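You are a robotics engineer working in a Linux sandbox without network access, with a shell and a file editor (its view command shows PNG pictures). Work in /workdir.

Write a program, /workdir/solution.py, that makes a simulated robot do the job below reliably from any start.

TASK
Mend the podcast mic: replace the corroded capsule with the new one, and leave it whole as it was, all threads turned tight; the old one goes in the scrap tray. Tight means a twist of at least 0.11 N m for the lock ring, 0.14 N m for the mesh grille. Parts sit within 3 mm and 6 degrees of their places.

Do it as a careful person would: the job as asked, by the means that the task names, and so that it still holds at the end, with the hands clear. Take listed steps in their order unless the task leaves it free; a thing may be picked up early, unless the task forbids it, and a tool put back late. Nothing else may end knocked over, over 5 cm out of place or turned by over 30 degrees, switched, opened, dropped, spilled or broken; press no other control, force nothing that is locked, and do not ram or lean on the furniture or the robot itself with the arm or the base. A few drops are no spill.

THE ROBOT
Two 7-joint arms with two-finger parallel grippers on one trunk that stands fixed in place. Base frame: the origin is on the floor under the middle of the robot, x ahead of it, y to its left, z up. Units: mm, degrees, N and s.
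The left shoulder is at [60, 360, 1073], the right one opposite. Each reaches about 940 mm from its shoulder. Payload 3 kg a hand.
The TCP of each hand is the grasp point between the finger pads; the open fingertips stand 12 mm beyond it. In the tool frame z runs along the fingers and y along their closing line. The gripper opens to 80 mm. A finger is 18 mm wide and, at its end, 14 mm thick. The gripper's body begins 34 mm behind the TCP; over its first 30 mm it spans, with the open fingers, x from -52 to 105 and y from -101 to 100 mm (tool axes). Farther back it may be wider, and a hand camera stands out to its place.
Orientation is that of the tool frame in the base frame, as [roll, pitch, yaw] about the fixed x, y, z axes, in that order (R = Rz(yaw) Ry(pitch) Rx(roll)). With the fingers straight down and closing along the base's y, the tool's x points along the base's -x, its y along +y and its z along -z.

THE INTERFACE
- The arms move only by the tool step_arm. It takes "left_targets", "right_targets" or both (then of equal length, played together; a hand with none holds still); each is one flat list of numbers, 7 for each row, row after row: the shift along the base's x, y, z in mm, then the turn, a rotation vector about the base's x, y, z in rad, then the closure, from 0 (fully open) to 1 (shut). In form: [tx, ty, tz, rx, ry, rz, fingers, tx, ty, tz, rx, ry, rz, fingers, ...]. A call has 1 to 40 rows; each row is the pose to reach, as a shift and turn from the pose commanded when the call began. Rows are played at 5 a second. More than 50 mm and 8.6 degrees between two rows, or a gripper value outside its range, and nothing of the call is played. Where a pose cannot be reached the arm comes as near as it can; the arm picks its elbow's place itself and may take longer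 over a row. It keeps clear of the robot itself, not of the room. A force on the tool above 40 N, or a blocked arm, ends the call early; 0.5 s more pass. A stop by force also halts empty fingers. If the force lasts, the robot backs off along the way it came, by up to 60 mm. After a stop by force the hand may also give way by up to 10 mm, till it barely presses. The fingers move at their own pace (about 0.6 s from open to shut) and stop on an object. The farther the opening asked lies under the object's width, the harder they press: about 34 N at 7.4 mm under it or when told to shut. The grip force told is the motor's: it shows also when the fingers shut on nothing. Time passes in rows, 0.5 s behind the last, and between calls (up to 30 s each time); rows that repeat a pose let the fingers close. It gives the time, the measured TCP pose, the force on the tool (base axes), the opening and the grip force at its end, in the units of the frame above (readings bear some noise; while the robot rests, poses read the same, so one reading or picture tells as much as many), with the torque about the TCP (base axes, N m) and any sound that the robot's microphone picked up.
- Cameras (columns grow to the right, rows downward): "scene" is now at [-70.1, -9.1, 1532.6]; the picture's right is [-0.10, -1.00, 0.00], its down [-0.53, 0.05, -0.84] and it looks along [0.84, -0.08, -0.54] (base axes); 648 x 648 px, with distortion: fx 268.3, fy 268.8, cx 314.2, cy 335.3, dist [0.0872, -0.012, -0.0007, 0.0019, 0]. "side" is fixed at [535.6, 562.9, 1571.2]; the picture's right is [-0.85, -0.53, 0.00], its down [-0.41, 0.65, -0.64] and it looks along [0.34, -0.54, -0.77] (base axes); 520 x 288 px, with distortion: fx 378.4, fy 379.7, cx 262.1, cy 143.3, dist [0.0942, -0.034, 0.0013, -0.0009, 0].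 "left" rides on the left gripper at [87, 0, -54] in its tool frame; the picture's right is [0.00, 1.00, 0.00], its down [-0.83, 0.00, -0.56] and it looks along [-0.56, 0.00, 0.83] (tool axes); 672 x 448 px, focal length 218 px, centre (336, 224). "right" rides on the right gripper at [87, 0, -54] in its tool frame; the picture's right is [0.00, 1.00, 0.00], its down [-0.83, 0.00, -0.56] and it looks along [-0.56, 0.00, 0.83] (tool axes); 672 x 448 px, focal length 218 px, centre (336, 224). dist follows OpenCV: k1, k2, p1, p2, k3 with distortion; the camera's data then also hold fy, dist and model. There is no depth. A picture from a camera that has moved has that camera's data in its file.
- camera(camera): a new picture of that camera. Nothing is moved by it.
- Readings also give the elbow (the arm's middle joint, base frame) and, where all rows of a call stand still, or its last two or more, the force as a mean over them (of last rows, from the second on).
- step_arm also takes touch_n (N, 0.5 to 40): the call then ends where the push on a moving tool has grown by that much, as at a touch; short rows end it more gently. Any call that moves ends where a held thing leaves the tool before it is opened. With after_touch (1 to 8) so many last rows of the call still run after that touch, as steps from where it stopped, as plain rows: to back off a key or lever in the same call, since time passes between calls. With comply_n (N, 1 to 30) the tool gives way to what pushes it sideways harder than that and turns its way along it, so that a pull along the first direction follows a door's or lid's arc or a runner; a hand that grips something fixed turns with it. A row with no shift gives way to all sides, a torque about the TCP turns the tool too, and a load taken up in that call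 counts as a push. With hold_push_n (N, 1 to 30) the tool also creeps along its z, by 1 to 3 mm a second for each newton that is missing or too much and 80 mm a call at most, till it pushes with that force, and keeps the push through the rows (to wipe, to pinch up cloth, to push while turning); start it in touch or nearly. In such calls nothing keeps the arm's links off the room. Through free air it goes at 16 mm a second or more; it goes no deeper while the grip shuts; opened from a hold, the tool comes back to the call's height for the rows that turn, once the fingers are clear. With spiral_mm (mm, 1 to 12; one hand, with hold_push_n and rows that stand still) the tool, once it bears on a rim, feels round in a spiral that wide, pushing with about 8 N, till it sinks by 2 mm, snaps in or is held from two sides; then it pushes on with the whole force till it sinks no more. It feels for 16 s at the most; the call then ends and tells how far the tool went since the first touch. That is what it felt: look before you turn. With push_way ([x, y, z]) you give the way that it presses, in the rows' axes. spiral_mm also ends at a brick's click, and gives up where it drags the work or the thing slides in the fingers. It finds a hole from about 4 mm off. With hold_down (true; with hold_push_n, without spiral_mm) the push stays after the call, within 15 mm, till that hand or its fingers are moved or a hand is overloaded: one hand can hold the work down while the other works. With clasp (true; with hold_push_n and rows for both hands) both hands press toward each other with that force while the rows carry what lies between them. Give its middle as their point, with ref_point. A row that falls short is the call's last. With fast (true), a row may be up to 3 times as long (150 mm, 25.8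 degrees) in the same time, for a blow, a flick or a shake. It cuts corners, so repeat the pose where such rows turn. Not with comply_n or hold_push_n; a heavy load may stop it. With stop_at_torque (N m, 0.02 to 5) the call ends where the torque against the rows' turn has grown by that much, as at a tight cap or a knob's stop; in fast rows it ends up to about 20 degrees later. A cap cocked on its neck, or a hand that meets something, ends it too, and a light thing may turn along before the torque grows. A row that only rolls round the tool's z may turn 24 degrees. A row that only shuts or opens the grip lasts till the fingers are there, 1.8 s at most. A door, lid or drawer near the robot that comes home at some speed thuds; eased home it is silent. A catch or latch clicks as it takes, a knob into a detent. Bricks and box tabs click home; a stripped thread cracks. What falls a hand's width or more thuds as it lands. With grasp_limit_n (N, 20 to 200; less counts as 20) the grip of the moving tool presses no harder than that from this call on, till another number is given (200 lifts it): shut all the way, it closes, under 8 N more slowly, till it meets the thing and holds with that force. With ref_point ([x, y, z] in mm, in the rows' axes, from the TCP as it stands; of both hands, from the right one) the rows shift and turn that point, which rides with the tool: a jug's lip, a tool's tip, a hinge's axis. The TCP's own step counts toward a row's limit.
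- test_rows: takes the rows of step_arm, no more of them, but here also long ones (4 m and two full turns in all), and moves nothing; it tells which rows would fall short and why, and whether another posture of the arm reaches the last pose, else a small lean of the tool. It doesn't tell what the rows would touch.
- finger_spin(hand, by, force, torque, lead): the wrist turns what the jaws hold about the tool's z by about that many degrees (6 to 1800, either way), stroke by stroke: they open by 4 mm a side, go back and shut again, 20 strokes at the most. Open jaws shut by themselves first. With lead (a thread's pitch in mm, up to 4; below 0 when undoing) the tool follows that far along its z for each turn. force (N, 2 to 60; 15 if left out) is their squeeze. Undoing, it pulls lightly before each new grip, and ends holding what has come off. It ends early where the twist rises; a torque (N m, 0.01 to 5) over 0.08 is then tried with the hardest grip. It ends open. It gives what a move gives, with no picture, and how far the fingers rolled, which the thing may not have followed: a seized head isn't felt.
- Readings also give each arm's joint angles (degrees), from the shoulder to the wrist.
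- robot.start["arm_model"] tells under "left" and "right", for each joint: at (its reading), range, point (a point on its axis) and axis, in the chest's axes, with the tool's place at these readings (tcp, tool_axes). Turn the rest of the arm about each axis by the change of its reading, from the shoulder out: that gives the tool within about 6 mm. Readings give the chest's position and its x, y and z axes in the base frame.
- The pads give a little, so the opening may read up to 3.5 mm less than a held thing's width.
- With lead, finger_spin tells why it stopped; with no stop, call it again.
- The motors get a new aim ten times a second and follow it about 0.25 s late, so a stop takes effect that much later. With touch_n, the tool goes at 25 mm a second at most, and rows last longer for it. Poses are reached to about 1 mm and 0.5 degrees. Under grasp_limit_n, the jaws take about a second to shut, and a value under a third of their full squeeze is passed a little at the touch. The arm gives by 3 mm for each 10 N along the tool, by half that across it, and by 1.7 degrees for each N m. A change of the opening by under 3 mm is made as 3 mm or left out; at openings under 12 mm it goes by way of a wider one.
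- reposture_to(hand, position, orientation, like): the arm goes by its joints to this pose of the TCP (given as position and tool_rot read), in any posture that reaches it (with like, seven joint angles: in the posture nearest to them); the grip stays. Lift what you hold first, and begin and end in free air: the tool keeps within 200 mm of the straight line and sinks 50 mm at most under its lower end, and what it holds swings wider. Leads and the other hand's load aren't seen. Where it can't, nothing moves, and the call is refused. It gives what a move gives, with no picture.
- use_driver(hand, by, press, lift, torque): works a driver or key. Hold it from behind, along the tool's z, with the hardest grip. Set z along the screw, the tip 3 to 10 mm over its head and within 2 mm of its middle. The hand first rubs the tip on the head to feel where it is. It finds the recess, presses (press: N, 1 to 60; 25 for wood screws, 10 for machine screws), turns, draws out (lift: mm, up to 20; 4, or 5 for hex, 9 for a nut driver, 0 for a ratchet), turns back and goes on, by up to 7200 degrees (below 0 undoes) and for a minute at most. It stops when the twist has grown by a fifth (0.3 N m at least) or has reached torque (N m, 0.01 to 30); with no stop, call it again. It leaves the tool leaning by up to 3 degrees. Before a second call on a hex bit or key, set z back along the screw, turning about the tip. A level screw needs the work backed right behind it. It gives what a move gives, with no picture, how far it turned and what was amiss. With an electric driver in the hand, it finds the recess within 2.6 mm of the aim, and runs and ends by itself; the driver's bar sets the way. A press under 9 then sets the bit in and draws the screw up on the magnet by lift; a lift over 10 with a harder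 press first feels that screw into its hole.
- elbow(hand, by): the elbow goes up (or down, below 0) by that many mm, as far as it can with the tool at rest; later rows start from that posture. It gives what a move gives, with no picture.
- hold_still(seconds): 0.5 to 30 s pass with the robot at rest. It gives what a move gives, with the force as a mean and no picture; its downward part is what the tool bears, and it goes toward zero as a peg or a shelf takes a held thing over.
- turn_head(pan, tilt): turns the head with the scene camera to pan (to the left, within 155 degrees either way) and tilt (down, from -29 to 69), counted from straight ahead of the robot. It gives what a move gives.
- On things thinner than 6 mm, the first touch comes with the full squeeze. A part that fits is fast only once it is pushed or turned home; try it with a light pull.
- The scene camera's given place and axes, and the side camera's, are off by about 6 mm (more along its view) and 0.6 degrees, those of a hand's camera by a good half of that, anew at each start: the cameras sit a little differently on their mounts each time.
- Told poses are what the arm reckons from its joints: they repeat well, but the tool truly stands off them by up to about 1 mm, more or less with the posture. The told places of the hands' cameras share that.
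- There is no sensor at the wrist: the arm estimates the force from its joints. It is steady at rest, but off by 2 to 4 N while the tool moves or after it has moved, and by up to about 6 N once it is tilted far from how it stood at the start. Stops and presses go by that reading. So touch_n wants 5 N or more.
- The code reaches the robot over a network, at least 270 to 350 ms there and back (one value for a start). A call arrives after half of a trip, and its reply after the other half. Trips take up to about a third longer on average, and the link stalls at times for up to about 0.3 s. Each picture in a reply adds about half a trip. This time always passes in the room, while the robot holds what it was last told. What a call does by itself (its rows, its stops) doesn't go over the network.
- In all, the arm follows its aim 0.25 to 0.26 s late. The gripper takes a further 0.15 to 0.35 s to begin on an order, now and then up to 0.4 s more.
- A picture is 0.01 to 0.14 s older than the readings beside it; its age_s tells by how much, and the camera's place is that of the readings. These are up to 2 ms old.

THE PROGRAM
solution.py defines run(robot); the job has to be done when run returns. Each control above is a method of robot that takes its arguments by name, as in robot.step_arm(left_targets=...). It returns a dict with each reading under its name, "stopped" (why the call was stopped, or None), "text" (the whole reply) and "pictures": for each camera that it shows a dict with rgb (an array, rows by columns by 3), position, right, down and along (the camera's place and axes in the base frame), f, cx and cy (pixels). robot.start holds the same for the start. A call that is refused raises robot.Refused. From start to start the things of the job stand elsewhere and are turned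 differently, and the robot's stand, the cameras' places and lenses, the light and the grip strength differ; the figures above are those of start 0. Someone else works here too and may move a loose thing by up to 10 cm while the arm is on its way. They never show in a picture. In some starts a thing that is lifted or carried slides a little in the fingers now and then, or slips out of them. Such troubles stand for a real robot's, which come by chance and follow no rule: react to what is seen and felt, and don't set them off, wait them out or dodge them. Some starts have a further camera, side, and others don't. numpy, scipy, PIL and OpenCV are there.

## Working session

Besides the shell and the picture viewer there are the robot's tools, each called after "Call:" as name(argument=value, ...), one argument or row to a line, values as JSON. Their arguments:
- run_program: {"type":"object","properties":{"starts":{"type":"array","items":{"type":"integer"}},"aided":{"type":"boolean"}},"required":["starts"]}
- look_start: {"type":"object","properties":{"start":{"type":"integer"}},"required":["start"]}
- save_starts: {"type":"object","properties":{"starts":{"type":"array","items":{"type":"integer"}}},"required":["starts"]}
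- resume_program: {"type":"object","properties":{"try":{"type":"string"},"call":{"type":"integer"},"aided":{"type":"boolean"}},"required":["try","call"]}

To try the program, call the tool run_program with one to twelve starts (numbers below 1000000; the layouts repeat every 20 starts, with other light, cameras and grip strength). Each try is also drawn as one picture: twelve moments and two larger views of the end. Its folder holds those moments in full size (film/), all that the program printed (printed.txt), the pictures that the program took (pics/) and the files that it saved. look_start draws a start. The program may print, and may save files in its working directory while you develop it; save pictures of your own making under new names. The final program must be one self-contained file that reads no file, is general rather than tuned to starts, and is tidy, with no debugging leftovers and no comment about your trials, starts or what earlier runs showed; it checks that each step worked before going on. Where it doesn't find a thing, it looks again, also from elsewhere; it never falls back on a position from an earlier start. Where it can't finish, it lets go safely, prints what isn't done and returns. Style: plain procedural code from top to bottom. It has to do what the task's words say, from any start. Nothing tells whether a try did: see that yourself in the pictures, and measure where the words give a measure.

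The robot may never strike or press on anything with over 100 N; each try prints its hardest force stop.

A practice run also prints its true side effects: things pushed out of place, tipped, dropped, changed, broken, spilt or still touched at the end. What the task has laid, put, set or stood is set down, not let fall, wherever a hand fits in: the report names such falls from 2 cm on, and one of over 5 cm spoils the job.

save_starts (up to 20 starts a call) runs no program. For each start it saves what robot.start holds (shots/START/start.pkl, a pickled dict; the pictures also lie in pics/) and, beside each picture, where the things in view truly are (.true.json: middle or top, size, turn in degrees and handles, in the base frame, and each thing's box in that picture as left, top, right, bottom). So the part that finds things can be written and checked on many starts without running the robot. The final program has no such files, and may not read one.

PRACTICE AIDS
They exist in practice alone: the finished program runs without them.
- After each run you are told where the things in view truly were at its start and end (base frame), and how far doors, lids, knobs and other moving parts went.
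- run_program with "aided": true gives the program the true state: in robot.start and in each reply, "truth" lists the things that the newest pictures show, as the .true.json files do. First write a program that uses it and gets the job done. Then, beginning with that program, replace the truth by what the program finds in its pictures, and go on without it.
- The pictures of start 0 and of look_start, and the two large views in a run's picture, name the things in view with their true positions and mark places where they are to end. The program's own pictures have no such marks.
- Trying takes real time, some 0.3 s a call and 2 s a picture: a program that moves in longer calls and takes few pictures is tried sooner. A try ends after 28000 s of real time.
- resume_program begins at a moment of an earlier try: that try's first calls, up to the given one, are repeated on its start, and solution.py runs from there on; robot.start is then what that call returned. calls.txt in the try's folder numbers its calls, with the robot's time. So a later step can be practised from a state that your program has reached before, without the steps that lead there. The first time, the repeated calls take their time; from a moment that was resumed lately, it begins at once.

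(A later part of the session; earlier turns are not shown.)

Call:
run_program(
  starts=[124,125,126,127,128,129,130,131,132,133,134,135],
)

```text
start 124: the program ran to its end; ended at 924 s after 318 calls; force stops 0; side effects: none; picture: runs/065_start124/film.png
truly, at the start (base frame, mm): podcast mic middle [764.0, 191.0, 768.0], turned -101.0 degrees; new capsule middle [787.0, 62.0, 757.0], turned -7.0 degrees; pop liner middle [764.0, 191.0, 816.0], turned -101.0 degrees; lock ring middle [764.0, 191.0, 795.0], turned -101.0 degrees; mesh grille middle [764.0, 191.0, 808.0], turned -101.0 degrees; pod scrap top [810.0, -30.0, 744.0], turned -90.0 degrees; scrap tray middle [810.0, -30.0, 754.0], turned -90.0 degrees; pink keycap middle [700.0, 462.0, 746.0], turned -90.0 degrees; cream keycap middle [675.0, 510.0, 746.0], turned -90.0 degrees; cream keycap middle [750.0, 462.0, 746.0], turned -90.0 degrees; pink keycap middle [725.0, 510.0, 746.0], turned -90.0 degrees; cream keycap middle [800.0, 462.0, 746.0], turned -90.0 degrees; cream keycap middle [775.0, 510.0, 746.0], turned -90.0 degrees
truly, at the end (base frame, mm): podcast mic middle [762.0, 190.0, 768.0], turned -104.0 degrees; new capsule middle [762.0, 190.0, 803.0], turned 65.0 degrees; pop liner middle [763.0, 190.0, 816.0], turned -104.0 degrees; lock ring middle [762.0, 190.0, 795.0], turned -103.0 degrees; mesh grille middle [762.0, 190.0, 808.0], turned -101.0 degrees; corroded capsule middle [812.0, -30.0, 761.0], turned -112.0 degrees; pod scrap top [810.0, -30.0, 744.0], turned -90.0 degrees; cream keycap middle [675.0, 510.0, 746.0], turned -90.0 degrees; pink keycap middle [700.0, 462.0, 746.0], turned -90.0 degrees; black knob middle [670.0, 615.0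, 748.0], turned -90.0 degrees; pink keycap middle [725.0, 510.0, 746.0], turned -90.0 degrees; cream keycap middle [750.0, 462.0, 746.0], turned -90.0 degrees; black knob middle [670.0, 670.0, 748.0], turned -90.0 degrees; cream keycap middle [775.0, 510.0, 746.0], turned -90.0 degrees
Setback: the new capsule is not standing where it was
The mic is mended.

start 125: the program ran to its end; ended at 924 s after 291 calls; force stops 0; side effects: none; picture: runs/065_start125/film.png
truly, at the start (base frame, mm): podcast mic middle [731.0, 110.0, 768.0], turned -45.0 degrees; new capsule middle [810.0, 275.0, 757.0], turned 118.0 degrees; pop liner middle [731.0, 110.0, 816.0], turned -45.0 degrees; lock ring middle [731.0, 110.0, 795.0], turned -45.0 degrees; mesh grille middle [731.0, 110.0, 808.0], turned -45.0 degrees; pod scrap top [810.0, -80.0, 744.0], turned -90.0 degrees; cream keycap middle [675.0, 460.0, 746.0], turned -90.0 degrees; pink keycap middle [700.0, 412.0, 746.0], turned -90.0 degrees; pink keycap middle [725.0, 460.0, 746.0], turned -90.0 degrees; cream keycap middle [750.0, 412.0, 746.0], turned -90.0 degrees; black knob middle [670.0, 565.0, 748.0], turned -90.0 degrees; cream keycap middle [775.0, 460.0, 746.0], turned -90.0 degrees; scrap tray middle [810.0, -80.0, 754.0], turned -90.0 degrees; cream keycap middle [800.0, 412.0, 746.0], turned -90.0 degrees; black knob middle [670.0, 620.0, 748.0], turned -90.0 degrees; teal keycap middle [825.0, 460.0, 746.0], turned -90.0 degrees
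truly, at the end (base frame, mm): podcast mic middle [729.0, 110.0, 768.0], turned -59.0 degrees; new capsule middle [729.0, 110.0, 803.0], turned -134.0 degrees; pop liner middle [730.0, 110.0, 816.0], turned -54.0 degrees; lock ring middle [729.0, 110.0, 795.0], turned -56.0 degrees; mesh grille middle [729.0, 110.0, 808.0], turned -51.0 degrees; corroded capsule middle [814.0, -75.0, 761.0], turned -104.0 degrees; pod scrap top [810.0, -80.0, 744.0], turned -90.0 degrees; cream keycap middle [675.0, 460.0, 746.0], turned -90.0 degrees; black knob middle [670.0, 565.0, 748.0], turned -90.0 degrees; pink keycap middle [700.0, 412.0, 746.0], turned -90.0 degrees; pink keycap middle [725.0, 460.0, 746.0], turned -90.0 degrees; black knob middle [670.0, 620.0, 748.0], turned -90.0 degrees; cream keycap middle [750.0, 412.0, 746.0], turned -90.0 degrees; cream keycap middle [775.0, 460.0, 746.0], turned -90.0 degrees
The mic is mended.

start 126: the program ran to its end; ended at 1006 s after 338 calls; force stops 0; side effects: none; picture: runs/065_start126/film.png
truly, at the start (base frame, mm): podcast mic middle [805.0, 57.0, 768.0], turned -48.0 degrees; new capsule middle [762.0, 240.0, 757.0], turned -17.0 degrees; pop liner middle [805.0, 57.0, 816.0], turned -48.0 degrees; lock ring middle [805.0, 57.0, 795.0], turned -48.0 degrees; mesh grille middle [805.0, 57.0, 808.0], turned -48.0 degrees; pod scrap top [860.0, -130.0, 744.0], turned -90.0 degrees; scrap tray middle [860.0, -130.0, 754.0], turned -90.0 degrees; cream keycap middle [725.0, 410.0, 746.0], turned -90.0 degrees; pink keycap middle [750.0, 362.0, 746.0], turned -90.0 degrees; pink keycap middle [775.0, 410.0, 746.0], turned -90.0 degrees; cream keycap middle [800.0, 362.0, 746.0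], turned -90.0 degrees; black knob middle [720.0, 515.0, 748.0], turned -90.0 degrees; cream keycap middle [825.0, 410.0, 746.0], turned -90.0 degrees; cream keycap middle [850.0, 362.0, 746.0], turned -90.0 degrees; black knob middle [720.0, 570.0, 748.0], turned -90.0 degrees; teal keycap middle [875.0, 410.0, 746.0], turned -90.0 degrees
truly, at the end (base frame, mm): podcast mic middle [805.0, 57.0, 768.0], turned -52.0 degrees; new capsule middle [805.0, 56.0, 803.0], turned 13.0 degrees; pop liner middle [805.0, 56.0, 816.0], turned -51.0 degrees; lock ring middle [805.0, 57.0, 795.0], turned -55.0 degrees; mesh grille middle [805.0, 57.0, 808.0], turned -52.0 degrees; corroded capsule middle [856.0, -130.0, 761.0], turned -62.0 degrees; pod scrap top [860.0, -130.0, 744.0], turned -90.0 degrees; cream keycap middle [725.0, 410.0, 746.0], turned -90.0 degrees; black knob middle [720.0, 515.0, 748.0], turned -90.0 degrees; black knob middle [720.0, 570.0, 748.0], turned -90.0 degrees; pink keycap middle [750.0, 362.0, 746.0], turned -90.0 degrees; pink keycap middle [775.0, 410.0, 746.0], turned -90.0 degrees
Setback: the new capsule is not standing where it was
The mic is mended.

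start 127: the program ran to its end; ended at 1001 s after 344 calls; force stops 0; side effects: none; picture: runs/065_start127/film.png
truly, at the start (base frame, mm): podcast mic middle [809.0, -107.0, 768.0], turned -126.0 degrees; new capsule middle [807.0, 79.0, 757.0], turned -21.0 degrees; pop liner middle [809.0, -107.0, 816.0], turned -126.0 degrees; lock ring middle [809.0, -107.0, 795.0], turned -126.0 degrees; mesh grille middle [809.0, -107.0, 808.0], turned -126.0 degrees; pod scrap top [810.0, -280.0, 744.0], turned -90.0 degrees; pink keycap middle [700.0, 212.0, 746.0], turned -90.0 degrees; cream keycap middle [675.0, 260.0, 746.0], turned -90.0 degrees; pink keycap middle [725.0, 260.0, 746.0], turned -90.0 degrees; cream keycap middle [750.0, 212.0, 746.0], turned -90.0 degrees; cream keycap middle [775.0, 260.0, 746.0], turned -90.0 degrees; cream keycap middle [800.0, 212.0, 746.0], turned -90.0 degrees; black knob middle [670.0, 365.0, 748.0], turned -90.0 degrees; teal keycap middle [825.0, 260.0, 746.0], turned -90.0 degrees; black knob middle [670.0, 420.0, 748.0], turned -90.0 degrees; scrap tray middle [810.0, -280.0, 754.0], turned -90.0 degrees
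truly, at the end (base frame, mm): podcast mic middle [810.0, -107.0, 768.0], turned -139.0 degrees; new capsule middle [810.0, -107.0, 803.0], turned -71.0 degrees; pop liner middle [810.0, -107.0, 816.0], turned -130.0 degrees; lock ring middle [810.0, -107.0, 795.0], turned 42.0 degrees; mesh grille middle [810.0, -107.0, 808.0], turned 53.0 degrees; corroded capsule middle [810.0, -282.0, 761.0], turned -137.0 degrees; pod scrap top [811.0, -280.0, 744.0], turned -90.0 degrees; black knob middle [670.0, 420.0, 748.0], turned -90.0 degrees; black knob middle [670.0, 365.0, 748.0], turned -90.0 degrees; cream keycap middle [675.0, 260.0, 746.0], turned -90.0 degrees; keypad base middle [760.0, 465.0, 757.0], turned -90.0 degrees; pink keycap middle [725.0, 260.0, 746.0], turned -90.0 degrees; pink keycap middle [700.0, 212.0, 746.0], turned -90.0 degrees
The mic is mended.

start 128: the program ran to its end; ended at 916 s after 293 calls; force stops 0; side effects: none; picture: runs/065_start128/film.png
truly, at the start (base frame, mm): podcast mic middle [779.0, 46.0, 768.0], turned -103.0 degrees; new capsule middle [608.0, 51.0, 757.0], turned -13.0 degrees; pop liner middle [779.0, 46.0, 816.0], turned -103.0 degrees; lock ring middle [779.0, 46.0, 795.0], turned -103.0 degrees; mesh grille middle [779.0, 46.0, 808.0], turned -103.0 degrees; pod scrap top [810.0, -130.0, 744.0], turned -90.0 degrees; scrap tray middle [810.0, -130.0, 754.0], turned -90.0 degrees; pink keycap middle [700.0, 362.0, 746.0], turned -90.0 degrees; cream keycap middle [675.0, 410.0, 746.0], turned -90.0 degrees; cream keycap middle [750.0, 362.0, 746.0], turned -90.0 degrees
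truly, at the end (base frame, mm): podcast mic middle [777.0, 46.0, 768.0], turned -120.0 degrees; new capsule middle [777.0, 47.0, 803.0], turned -71.0 degrees; pop liner middle [777.0, 46.0, 816.0], turned -112.0 degrees; lock ring middle [777.0, 46.0, 795.0], turned -120.0 degrees; mesh grille middle [777.0, 46.0, 808.0], turned -111.0 degrees; corroded capsule middle [813.0, -130.0, 761.0], turned -113.0 degrees; pod scrap top [810.0, -130.0, 744.0], turned -90.0 degrees; cream keycap middle [675.0, 410.0, 746.0], turned -90.0 degrees; black knob middle [670.0, 515.0, 748.0], turned -90.0 degrees; black knob middle [670.0, 570.0, 748.0], turned -90.0 degrees; pink keycap middle [700.0, 362.0, 746.0], turned -90.0 degrees; pink keycap middle [725.0, 410.0, 746.0], turned -90.0 degrees; cream keycap middle [750.0, 362.0, 746.0], turned -90.0 degrees; cream keycap middle [775.0, 410.0, 746.0], turned -90.0 degrees
The mic is mended.

start 129: the program ran to its end; ended at 929 s after 295 calls; force stops 0; side effects: none; picture: runs/065_start129/film.png
truly, at the start (base frame, mm): podcast mic middle [746.0, 3.0, 768.0], turned -68.0 degrees; new capsule middle [666.0, 191.0, 757.0], turned -140.0 degrees; pop liner middle [746.0, 3.0, 816.0], turned -68.0 degrees; lock ring middle [746.0, 3.0, 795.0], turned -68.0 degrees; mesh grille middle [746.0, 3.0, 808.0], turned -68.0 degrees; pod scrap top [810.0, -180.0, 744.0], turned -90.0 degrees; pink keycap middle [700.0, 312.0, 746.0], turned -90.0 degrees; cream keycap middle [675.0, 360.0, 746.0], turned -90.0 degrees; cream keycap middle [750.0, 312.0, 746.0], turned -90.0 degrees; pink keycap middle [725.0, 360.0, 746.0], turned -90.0 degrees; cream keycap middle [800.0, 312.0, 746.0], turned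 -90.0 degrees; cream keycap middle [775.0, 360.0, 746.0], turned -90.0 degrees; black knob middle [670.0, 465.0, 748.0], turned -90.0 degrees; scrap tray middle [810.0, -180.0, 754.0], turned -90.0 degrees; teal keycap middle [825.0, 360.0, 746.0], turned -90.0 degrees; black knob middle [670.0, 520.0, 748.0], turned -90.0 degrees
truly, at the end (base frame, mm): podcast mic middle [744.0, 6.0, 768.0], turned -79.0 degrees; new capsule middle [743.0, 7.0, 803.0], turned 148.0 degrees; pop liner middle [742.0, 7.0, 816.0], turned -97.0 degrees; lock ring middle [744.0, 6.0, 795.0], turned -87.0 degrees; mesh grille middle [744.0, 6.0, 808.0], turned -81.0 degrees; corroded capsule middle [811.0, -183.0, 761.0], turned -80.0 degrees; pod scrap top [810.0, -180.0, 744.0], turned -90.0 degrees; black knob middle [670.0, 465.0, 748.0], turned -90.0 degrees; black knob middle [670.0, 520.0, 748.0], turned -90.0 degrees; cream keycap middle [675.0, 360.0, 746.0], turned -90.0 degrees; pink keycap middle [700.0, 312.0, 746.0], turned -90.0 degrees; pink keycap middle [725.0, 360.0, 746.0], turned -90.0 degrees; cream keycap middle [750.0, 312.0, 746.0], turned -90.0 degrees; keypad base middle [760.0, 565.0, 757.0], turned -90.0 degrees; cream keycap middle [775.0, 360.0, 746.0], turned -90.0 degrees
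The mic is mended.

start 130: the program ran to its end; ended at 871 s after 293 calls; force stops 0; side effects: none; picture: runs/065_start130/film.png
truly, at the start (base frame, mm): podcast mic middle [777.0, 224.0, 768.0], turned -80.0 degrees; new capsule middle [810.0, 114.0, 757.0], turned -175.0 degrees; pop liner middle [777.0, 224.0, 816.0], turned -80.0 degrees; mesh grille middle [777.0, 224.0, 808.0], turned -80.0 degrees; pod scrap top [756.0, -4.0, 744.0], turned 120.0 degrees; cream keycap middle [675.0, 460.0, 746.0], turned -90.0 degrees; pink keycap middle [700.0, 412.0, 746.0], turned -90.0 degrees; pink keycap middle [725.0, 460.0, 746.0], turned -90.0 degrees; cream keycap middle [750.0, 412.0, 746.0], turned -90.0 degrees; black knob middle [670.0, 565.0, 748.0], turned -90.0 degrees; scrap tray middle [756.0, -4.0, 754.0], turned 120.0 degrees; cream keycap middle [775.0, 460.0, 746.0], turned -90.0 degrees; cream keycap middle [800.0, 412.0, 746.0], turned -90.0 degrees; black knob middle [670.0, 620.0, 748.0], turned -90.0 degrees
truly, at the end (base frame, mm): podcast mic middle [776.0, 231.0, 768.0], turned -85.0 degrees; new capsule middle [776.0, 231.0, 803.0], turned -97.0 degrees; pop liner middle [775.0, 230.0, 816.0], turned -81.0 degrees; lock ring middle [776.0, 231.0, 795.0], turned -92.0 degrees; mesh grille middle [776.0, 231.0, 808.0], turned -89.0 degrees; corroded capsule middle [756.0, -6.0, 761.0], turned -96.0 degrees; pod scrap top [756.0, -4.0, 744.0], turned 120.0 degrees; cream keycap middle [675.0, 460.0, 746.0], turned -90.0 degrees; black knob middle [670.0, 565.0, 748.0], turned -90.0 degrees; pink keycap middle [700.0, 412.0, 746.0], turned -90.0 degrees; pink keycap middle [725.0, 460.0, 746.0], turned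 -90.0 degrees; black knob middle [670.0, 620.0, 748.0], turned -90.0 degrees; cream keycap middle [750.0, 412.0, 746.0], turned -90.0 degrees; cream keycap middle [775.0, 460.0, 746.0], turned -90.0 degrees
The mic is mended.

start 131: the program ran to its end; ended at 935 s after 306 calls; force stops 0; side effects: none; picture: runs/065_start131/film.png
truly, at the start (base frame, mm): podcast mic middle [769.0, 74.0, 768.0], turned -76.0 degrees; new capsule middle [873.0, 64.0, 757.0], turned -11.0 degrees; pop liner middle [769.0, 74.0, 816.0], turned -76.0 degrees; lock ring middle [769.0, 74.0, 795.0], turned -76.0 degrees; mesh grille middle [769.0, 74.0, 808.0], turned -76.0 degrees; pod scrap top [810.0, -80.0, 744.0], turned -90.0 degrees; scrap tray middle [810.0, -80.0, 754.0], turned -90.0 degrees; pink keycap middle [700.0, 412.0, 746.0], turned -90.0 degrees; cream keycap middle [675.0, 460.0, 746.0], turned -90.0 degrees; cream keycap middle [750.0, 412.0, 746.0], turned -90.0 degrees; pink keycap middle [725.0, 460.0, 746.0], turned -90.0 degrees; cream keycap middle [800.0, 412.0, 746.0], turned -90.0 degrees; cream keycap middle [775.0, 460.0, 746.0], turned -90.0 degrees; black knob middle [670.0, 565.0, 748.0], turned -90.0 degrees
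truly, at the end (base frame, mm): podcast mic middle [766.0, 75.0, 768.0], turned -82.0 degrees; new capsule middle [766.0, 75.0, 803.0], turned -17.0 degrees; pop liner middle [767.0, 75.0, 816.0], turned -77.0 degrees; lock ring middle [766.0, 75.0, 795.0], turned -70.0 degrees; mesh grille middle [766.0, 75.0, 808.0], turned -77.0 degrees; corroded capsule middle [812.0, -79.0, 761.0], turned -87.0 degrees; pod scrap top [811.0, -80.0, 744.0], turned -90.0 degrees; cream keycap middle [675.0, 460.0, 746.0], turned -90.0 degrees; black knob middle [670.0, 565.0, 748.0], turned -90.0 degrees; pink keycap middle [700.0, 412.0, 746.0], turned -90.0 degrees; pink keycap middle [725.0, 460.0, 746.0], turned -90.0 degrees; black knob middle [670.0, 620.0, 748.0], turned -90.0 degrees; cream keycap middle [750.0, 412.0, 746.0], turned -90.0 degrees; cream keycap middle [775.0, 460.0, 746.0], turned -90.0 degrees
The mic is mended.

start 132: the program ran to its end; ended at 960 s after 308 calls; force stops 0; side effects: none; picture: runs/065_start132/film.png
truly, at the start (base frame, mm): podcast mic middle [700.0, 104.0, 768.0], turned -77.0 degrees; new capsule middle [838.0, 228.0, 757.0], turned -35.0 degrees; pop liner middle [700.0, 104.0, 816.0], turned -77.0 degrees; lock ring middle [700.0, 104.0, 795.0], turned -77.0 degrees; mesh grille middle [700.0, 104.0, 808.0], turned -77.0 degrees; pod scrap top [810.0, -80.0, 744.0], turned -90.0 degrees; cream keycap middle [675.0, 460.0, 746.0], turned -90.0 degrees; pink keycap middle [700.0, 412.0, 746.0], turned -90.0 degrees; pink keycap middle [725.0, 460.0, 746.0], turned -90.0 degrees; cream keycap middle [750.0, 412.0, 746.0], turned -90.0 degrees; black knob middle [670.0, 565.0, 748.0], turned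 -90.0 degrees; cream keycap middle [775.0, 460.0, 746.0], turned -90.0 degrees; cream keycap middle [800.0, 412.0, 746.0], turned -90.0 degrees; black knob middle [670.0, 620.0, 748.0], turned -90.0 degrees; teal keycap middle [825.0, 460.0, 746.0], turned -90.0 degrees; keypad base middle [760.0, 665.0, 757.0], turned -90.0 degrees
truly, at the end (base frame, mm): podcast mic middle [699.0, 105.0, 768.0], turned -87.0 degrees; new capsule middle [699.0, 105.0, 803.0], turned -102.0 degrees; pop liner middle [700.0, 105.0, 816.0], turned -78.0 degrees; lock ring middle [699.0, 105.0, 795.0], turned -87.0 degrees; mesh grille middle [699.0, 105.0, 808.0], turned -80.0 degrees; corroded capsule middle [811.0, -76.0, 761.0], turned -92.0 degrees; pod scrap top [810.0, -80.0, 744.0], turned -90.0 degrees; cream keycap middle [675.0, 460.0, 746.0], turned -90.0 degrees; black knob middle [670.0, 565.0, 748.0], turned -90.0 degrees; pink keycap middle [700.0, 412.0, 746.0], turned -90.0 degrees; pink keycap middle [725.0, 460.0, 746.0], turned -90.0 degrees; black knob middle [670.0, 620.0, 748.0], turned -90.0 degrees; cream keycap middle [750.0, 412.0, 746.0], turned -90.0 degrees; cream keycap middle [775.0, 460.0, 746.0], turned -90.0 degrees
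The mic is mended.

start 133: the program ran to its end; ended at 1576 s after 548 calls; force stops 0; side effects: none; picture: runs/065_start133/film.png
truly, at the start (base frame, mm): podcast mic middle [736.0, -43.0, 768.0], turned -107.0 degrees; new capsule middle [699.0, 155.0, 757.0], turned -11.0 degrees; pop liner middle [736.0, -43.0, 816.0], turned -107.0 degrees; lock ring middle [736.0, -43.0, 795.0], turned -107.0 degrees; mesh grille middle [736.0, -43.0, 808.0], turned -107.0 degrees; pod scrap top [810.0, -180.0, 744.0], turned -90.0 degrees; pink keycap middle [700.0, 312.0, 746.0], turned -90.0 degrees; cream keycap middle [675.0, 360.0, 746.0], turned -90.0 degrees; cream keycap middle [750.0, 312.0, 746.0], turned -90.0 degrees; pink keycap middle [725.0, 360.0, 746.0], turned -90.0 degrees; scrap tray middle [810.0, -180.0, 754.0], turned -90.0 degrees; cream keycap middle [800.0, 312.0, 746.0], turned -90.0 degrees; cream keycap middle [775.0, 360.0, 746.0], turned -90.0 degrees; black knob middle [670.0, 465.0, 748.0], turned -90.0 degrees; teal keycap middle [825.0, 360.0, 746.0], turned -90.0 degrees
truly, at the end (base frame, mm): podcast mic middle [735.0, -45.0, 768.0], turned -111.0 degrees; new capsule middle [735.0, -45.0, 803.0], turned -127.0 degrees; pop liner middle [735.0, -45.0, 816.0], turned -110.0 degrees; lock ring middle [735.0, -45.0, 795.0], turned -64.0 degrees; mesh grille middle [735.0, -45.0, 808.0], turned 42.0 degrees; corroded capsule middle [813.0, -179.0, 761.0], turned -117.0 degrees; pod scrap top [810.0, -180.0, 744.0], turned -90.0 degrees; black knob middle [670.0, 465.0, 748.0], turned -90.0 degrees; black knob middle [670.0, 520.0, 748.0], turned -90.0 degrees; cream keycap middle [675.0, 360.0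, 746.0], turned -90.0 degrees; pink keycap middle [700.0, 312.0, 746.0], turned -90.0 degrees; pink keycap middle [725.0, 360.0, 746.0], turned -90.0 degrees; cream keycap middle [750.0, 312.0, 746.0], turned -90.0 degrees; keypad base middle [760.0, 565.0, 757.0], turned -90.0 degrees; cream keycap middle [775.0, 360.0, 746.0], turned -90.0 degrees
Setback: the lock ring slipped out of the fingers
Setback: the lock ring slipped out of the fingers
Setback: the mesh grille slipped out of the fingers
Setback: the mesh grille slipped out of the fingers
The mic is mended.

start 134: the program ran to its end; ended at 876 s after 267 calls; force stops 0; side effects: none; picture: runs/065_start134/film.png
truly, at the start (base frame, mm): podcast mic middle [779.0, 139.0, 768.0], turned -99.0 degrees; new capsule middle [736.0, 260.0, 757.0], turned -8.0 degrees; pop liner middle [779.0, 139.0, 816.0], turned -99.0 degrees; lock ring middle [779.0, 139.0, 795.0], turned -99.0 degrees; mesh grille middle [779.0, 139.0, 808.0], turned -99.0 degrees; pod scrap top [810.0, -30.0, 744.0], turned -90.0 degrees; pink keycap middle [700.0, 462.0, 746.0], turned -90.0 degrees; cream keycap middle [675.0, 510.0, 746.0], turned -90.0 degrees; cream keycap middle [750.0, 462.0, 746.0], turned -90.0 degrees; pink keycap middle [725.0, 510.0, 746.0], turned -90.0 degrees; black knob middle [670.0, 615.0, 748.0], turned -90.0 degrees; scrap tray middle [810.0, -30.0, 754.0], turned -90.0 degrees; cream keycap middle [775.0, 510.0, 746.0], turned -90.0 degrees; cream keycap middle [800.0, 462.0, 746.0], turned -90.0 degrees
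truly, at the end (base frame, mm): podcast mic middle [778.0, 140.0, 768.0], turned -119.0 degrees; new capsule middle [778.0, 140.0, 803.0], turned -50.0 degrees; pop liner middle [778.0, 140.0, 816.0], turned -107.0 degrees; lock ring middle [778.0, 140.0, 795.0], turned -113.0 degrees; mesh grille middle [778.0, 140.0, 808.0], turned -107.0 degrees; corroded capsule middle [813.0, -29.0, 761.0], turned -109.0 degrees; pod scrap top [810.0, -30.0, 744.0], turned -90.0 degrees; cream keycap middle [675.0, 510.0, 746.0], turned -90.0 degrees; pink keycap middle [700.0, 462.0, 746.0], turned -90.0 degrees; black knob middle [670.0, 615.0, 748.0], turned -90.0 degrees; pink keycap middle [725.0, 510.0, 746.0], turned -90.0 degrees; cream keycap middle [750.0, 462.0, 746.0], turned -90.0 degrees; black knob middle [670.0, 670.0, 748.0], turned -90.0 degrees; cream keycap middle [775.0, 510.0, 746.0], turned -90.0 degrees
The mic is mended.

start 135: the program ran to its end; ended at 877 s after 269 calls; force stops 0; side effects: none; picture: runs/065_start135/film.png
truly, at the start (base frame, mm): podcast mic middle [812.0, 205.0, 768.0], turned -125.0 degrees; new capsule middle [708.0, 394.0, 757.0], turned -107.0 degrees; pop liner middle [812.0, 205.0, 816.0], turned -125.0 degrees; lock ring middle [812.0, 205.0, 795.0], turned -125.0 degrees; mesh grille middle [812.0, 205.0, 808.0], turned -125.0 degrees; pod scrap top [860.0, 20.0, 744.0], turned -90.0 degrees
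truly, at the end (base frame, mm): podcast mic middle [810.0, 205.0, 768.0], turned -138.0 degrees; new capsule middle [810.0, 205.0, 803.0], turned -162.0 degrees; pop liner middle [811.0, 206.0, 816.0], turned -135.0 degrees; lock ring middle [810.0, 205.0, 795.0], turned -131.0 degrees; mesh grille middle [810.0, 205.0, 808.0], turned -128.0 degrees; corroded capsule middle [861.0, 20.0, 761.0], turned -136.0 degrees; pod scrap top [861.0, 20.0, 744.0], turned -90.0 degrees; cream keycap middle [725.0, 560.0, 746.0], turned -90.0 degrees; pink keycap middle [750.0, 512.0, 746.0], turned -90.0 degrees; pink keycap middle [775.0, 560.0, 746.0], turned -90.0 degrees; black knob middle [720.0, 665.0, 748.0], turned -90.0 degrees
The mic is mended.
```

```bash
cd /workdir && cmp solution.py runs/065_start135/solution.py && cmp solution.py final_065.py && echo "solution.py is the tested file"; for d in runs/065_*; do echo "$d: $(tr '\n' '|' < $d/printed.txt)"; done; python3 - <<'E'
import cv2,glob,numpy as np
ims=[]
for d in sorted(glob.glob('runs/065_*')):
    f=max(glob.glob(d+'/pics/*.png'),key=lambda p:int(p.split('/')[-1].split('_')[0]))
    im=cv2.resize(cv2.imread(f),(390,260),interpolation=cv2.INTER_AREA); cv2.putText(im,d[-3:],(5,22),0,0.7,(0,0,255),2); ims.append(im)
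cv2.imwrite('pics/ends065.png',np.vstack([np.hstack(ims[i:i+4]) for i in range(0,12,4)]))
E
```

```text
solution.py is the tested file
runs/065_start124: Setback: the new capsule is not standing where it was|The mic is mended.|
runs/065_start125: The mic is mended.|
runs/065_start126: Setback: the new capsule is not standing where it was|The mic is mended.|
runs/065_start127: The mic is mended.|
runs/065_start128: The mic is mended.|
runs/065_start129: The mic is mended.|
runs/065_start130: The mic is mended.|
runs/065_start131: The mic is mended.|
runs/065_start132: The mic is mended.|
runs/065_start133: Setback: the lock ring slipped out of the fingers|Setback: the lock ring slipped out of the fingers|Setback: the mesh grille slipped out of the fingers|Setback: the mesh grille slipped out of the fingers|The mic is mended.|
runs/065_start134: The mic is mended.|
runs/065_start135: The mic is mended.|
```

View /workdir/runs/065_start133/film.png

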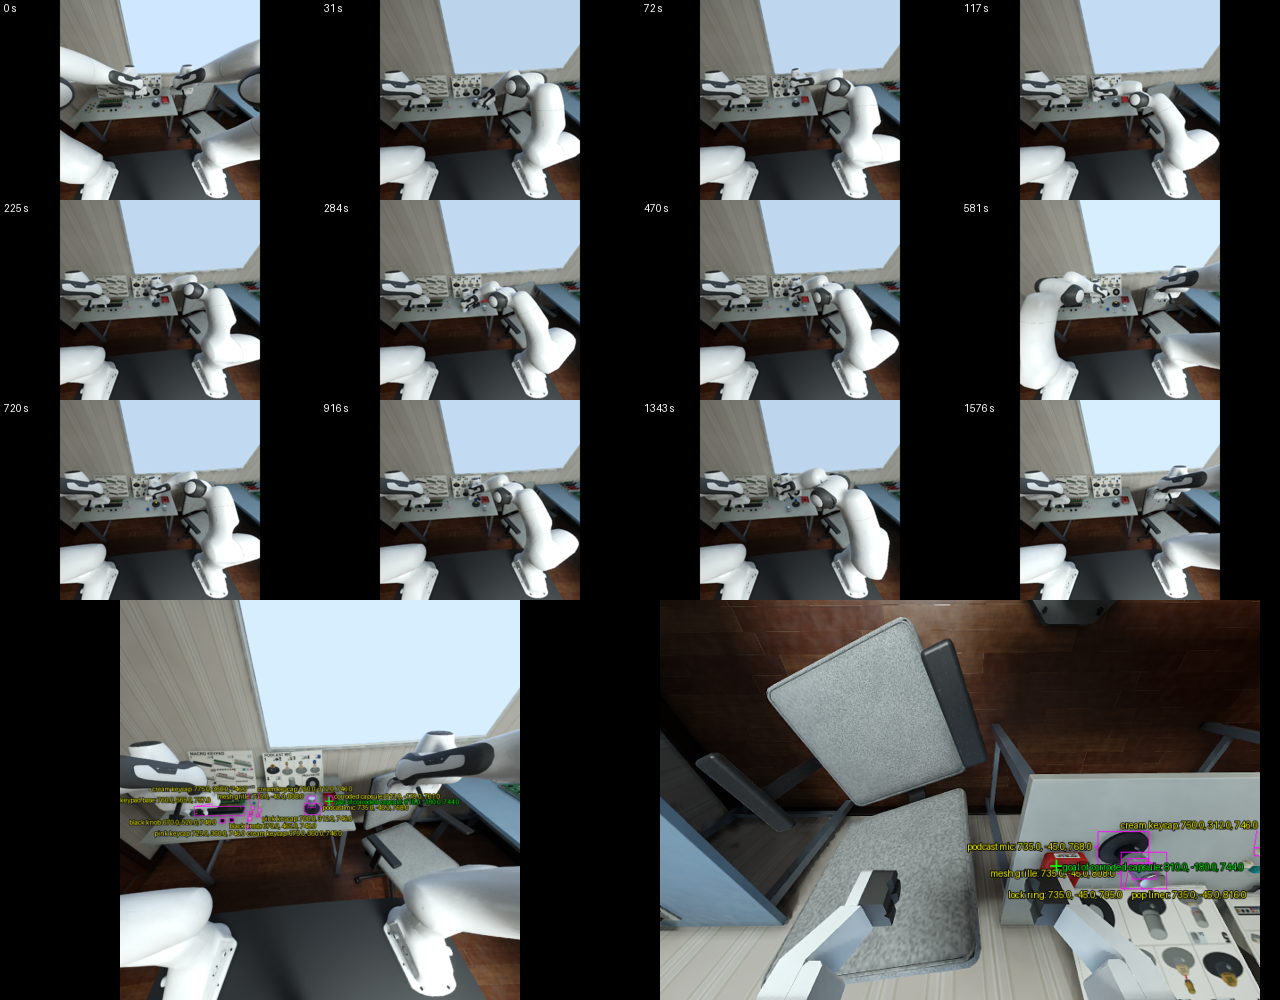

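View /workdir/pics/ends065.png

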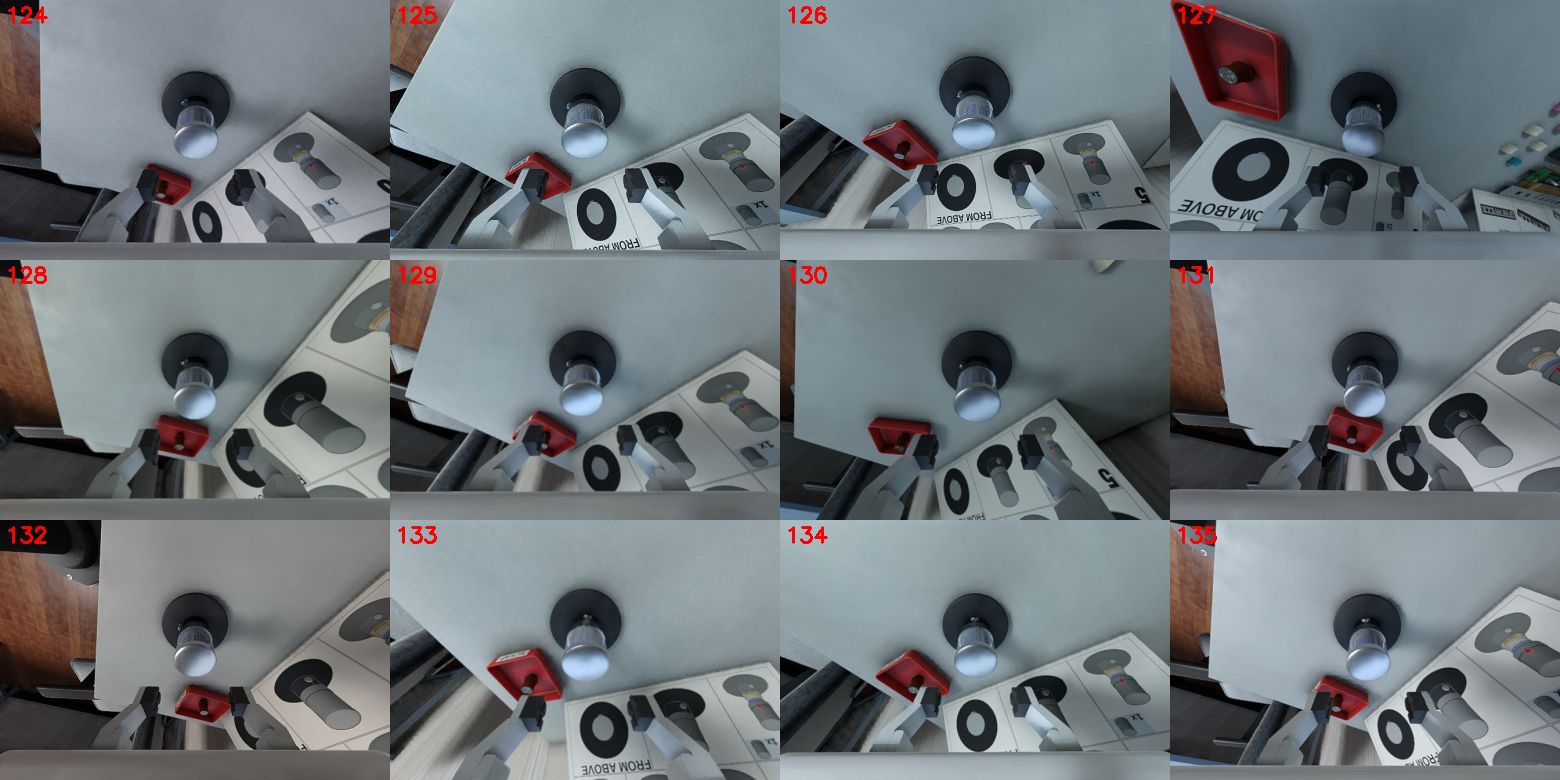

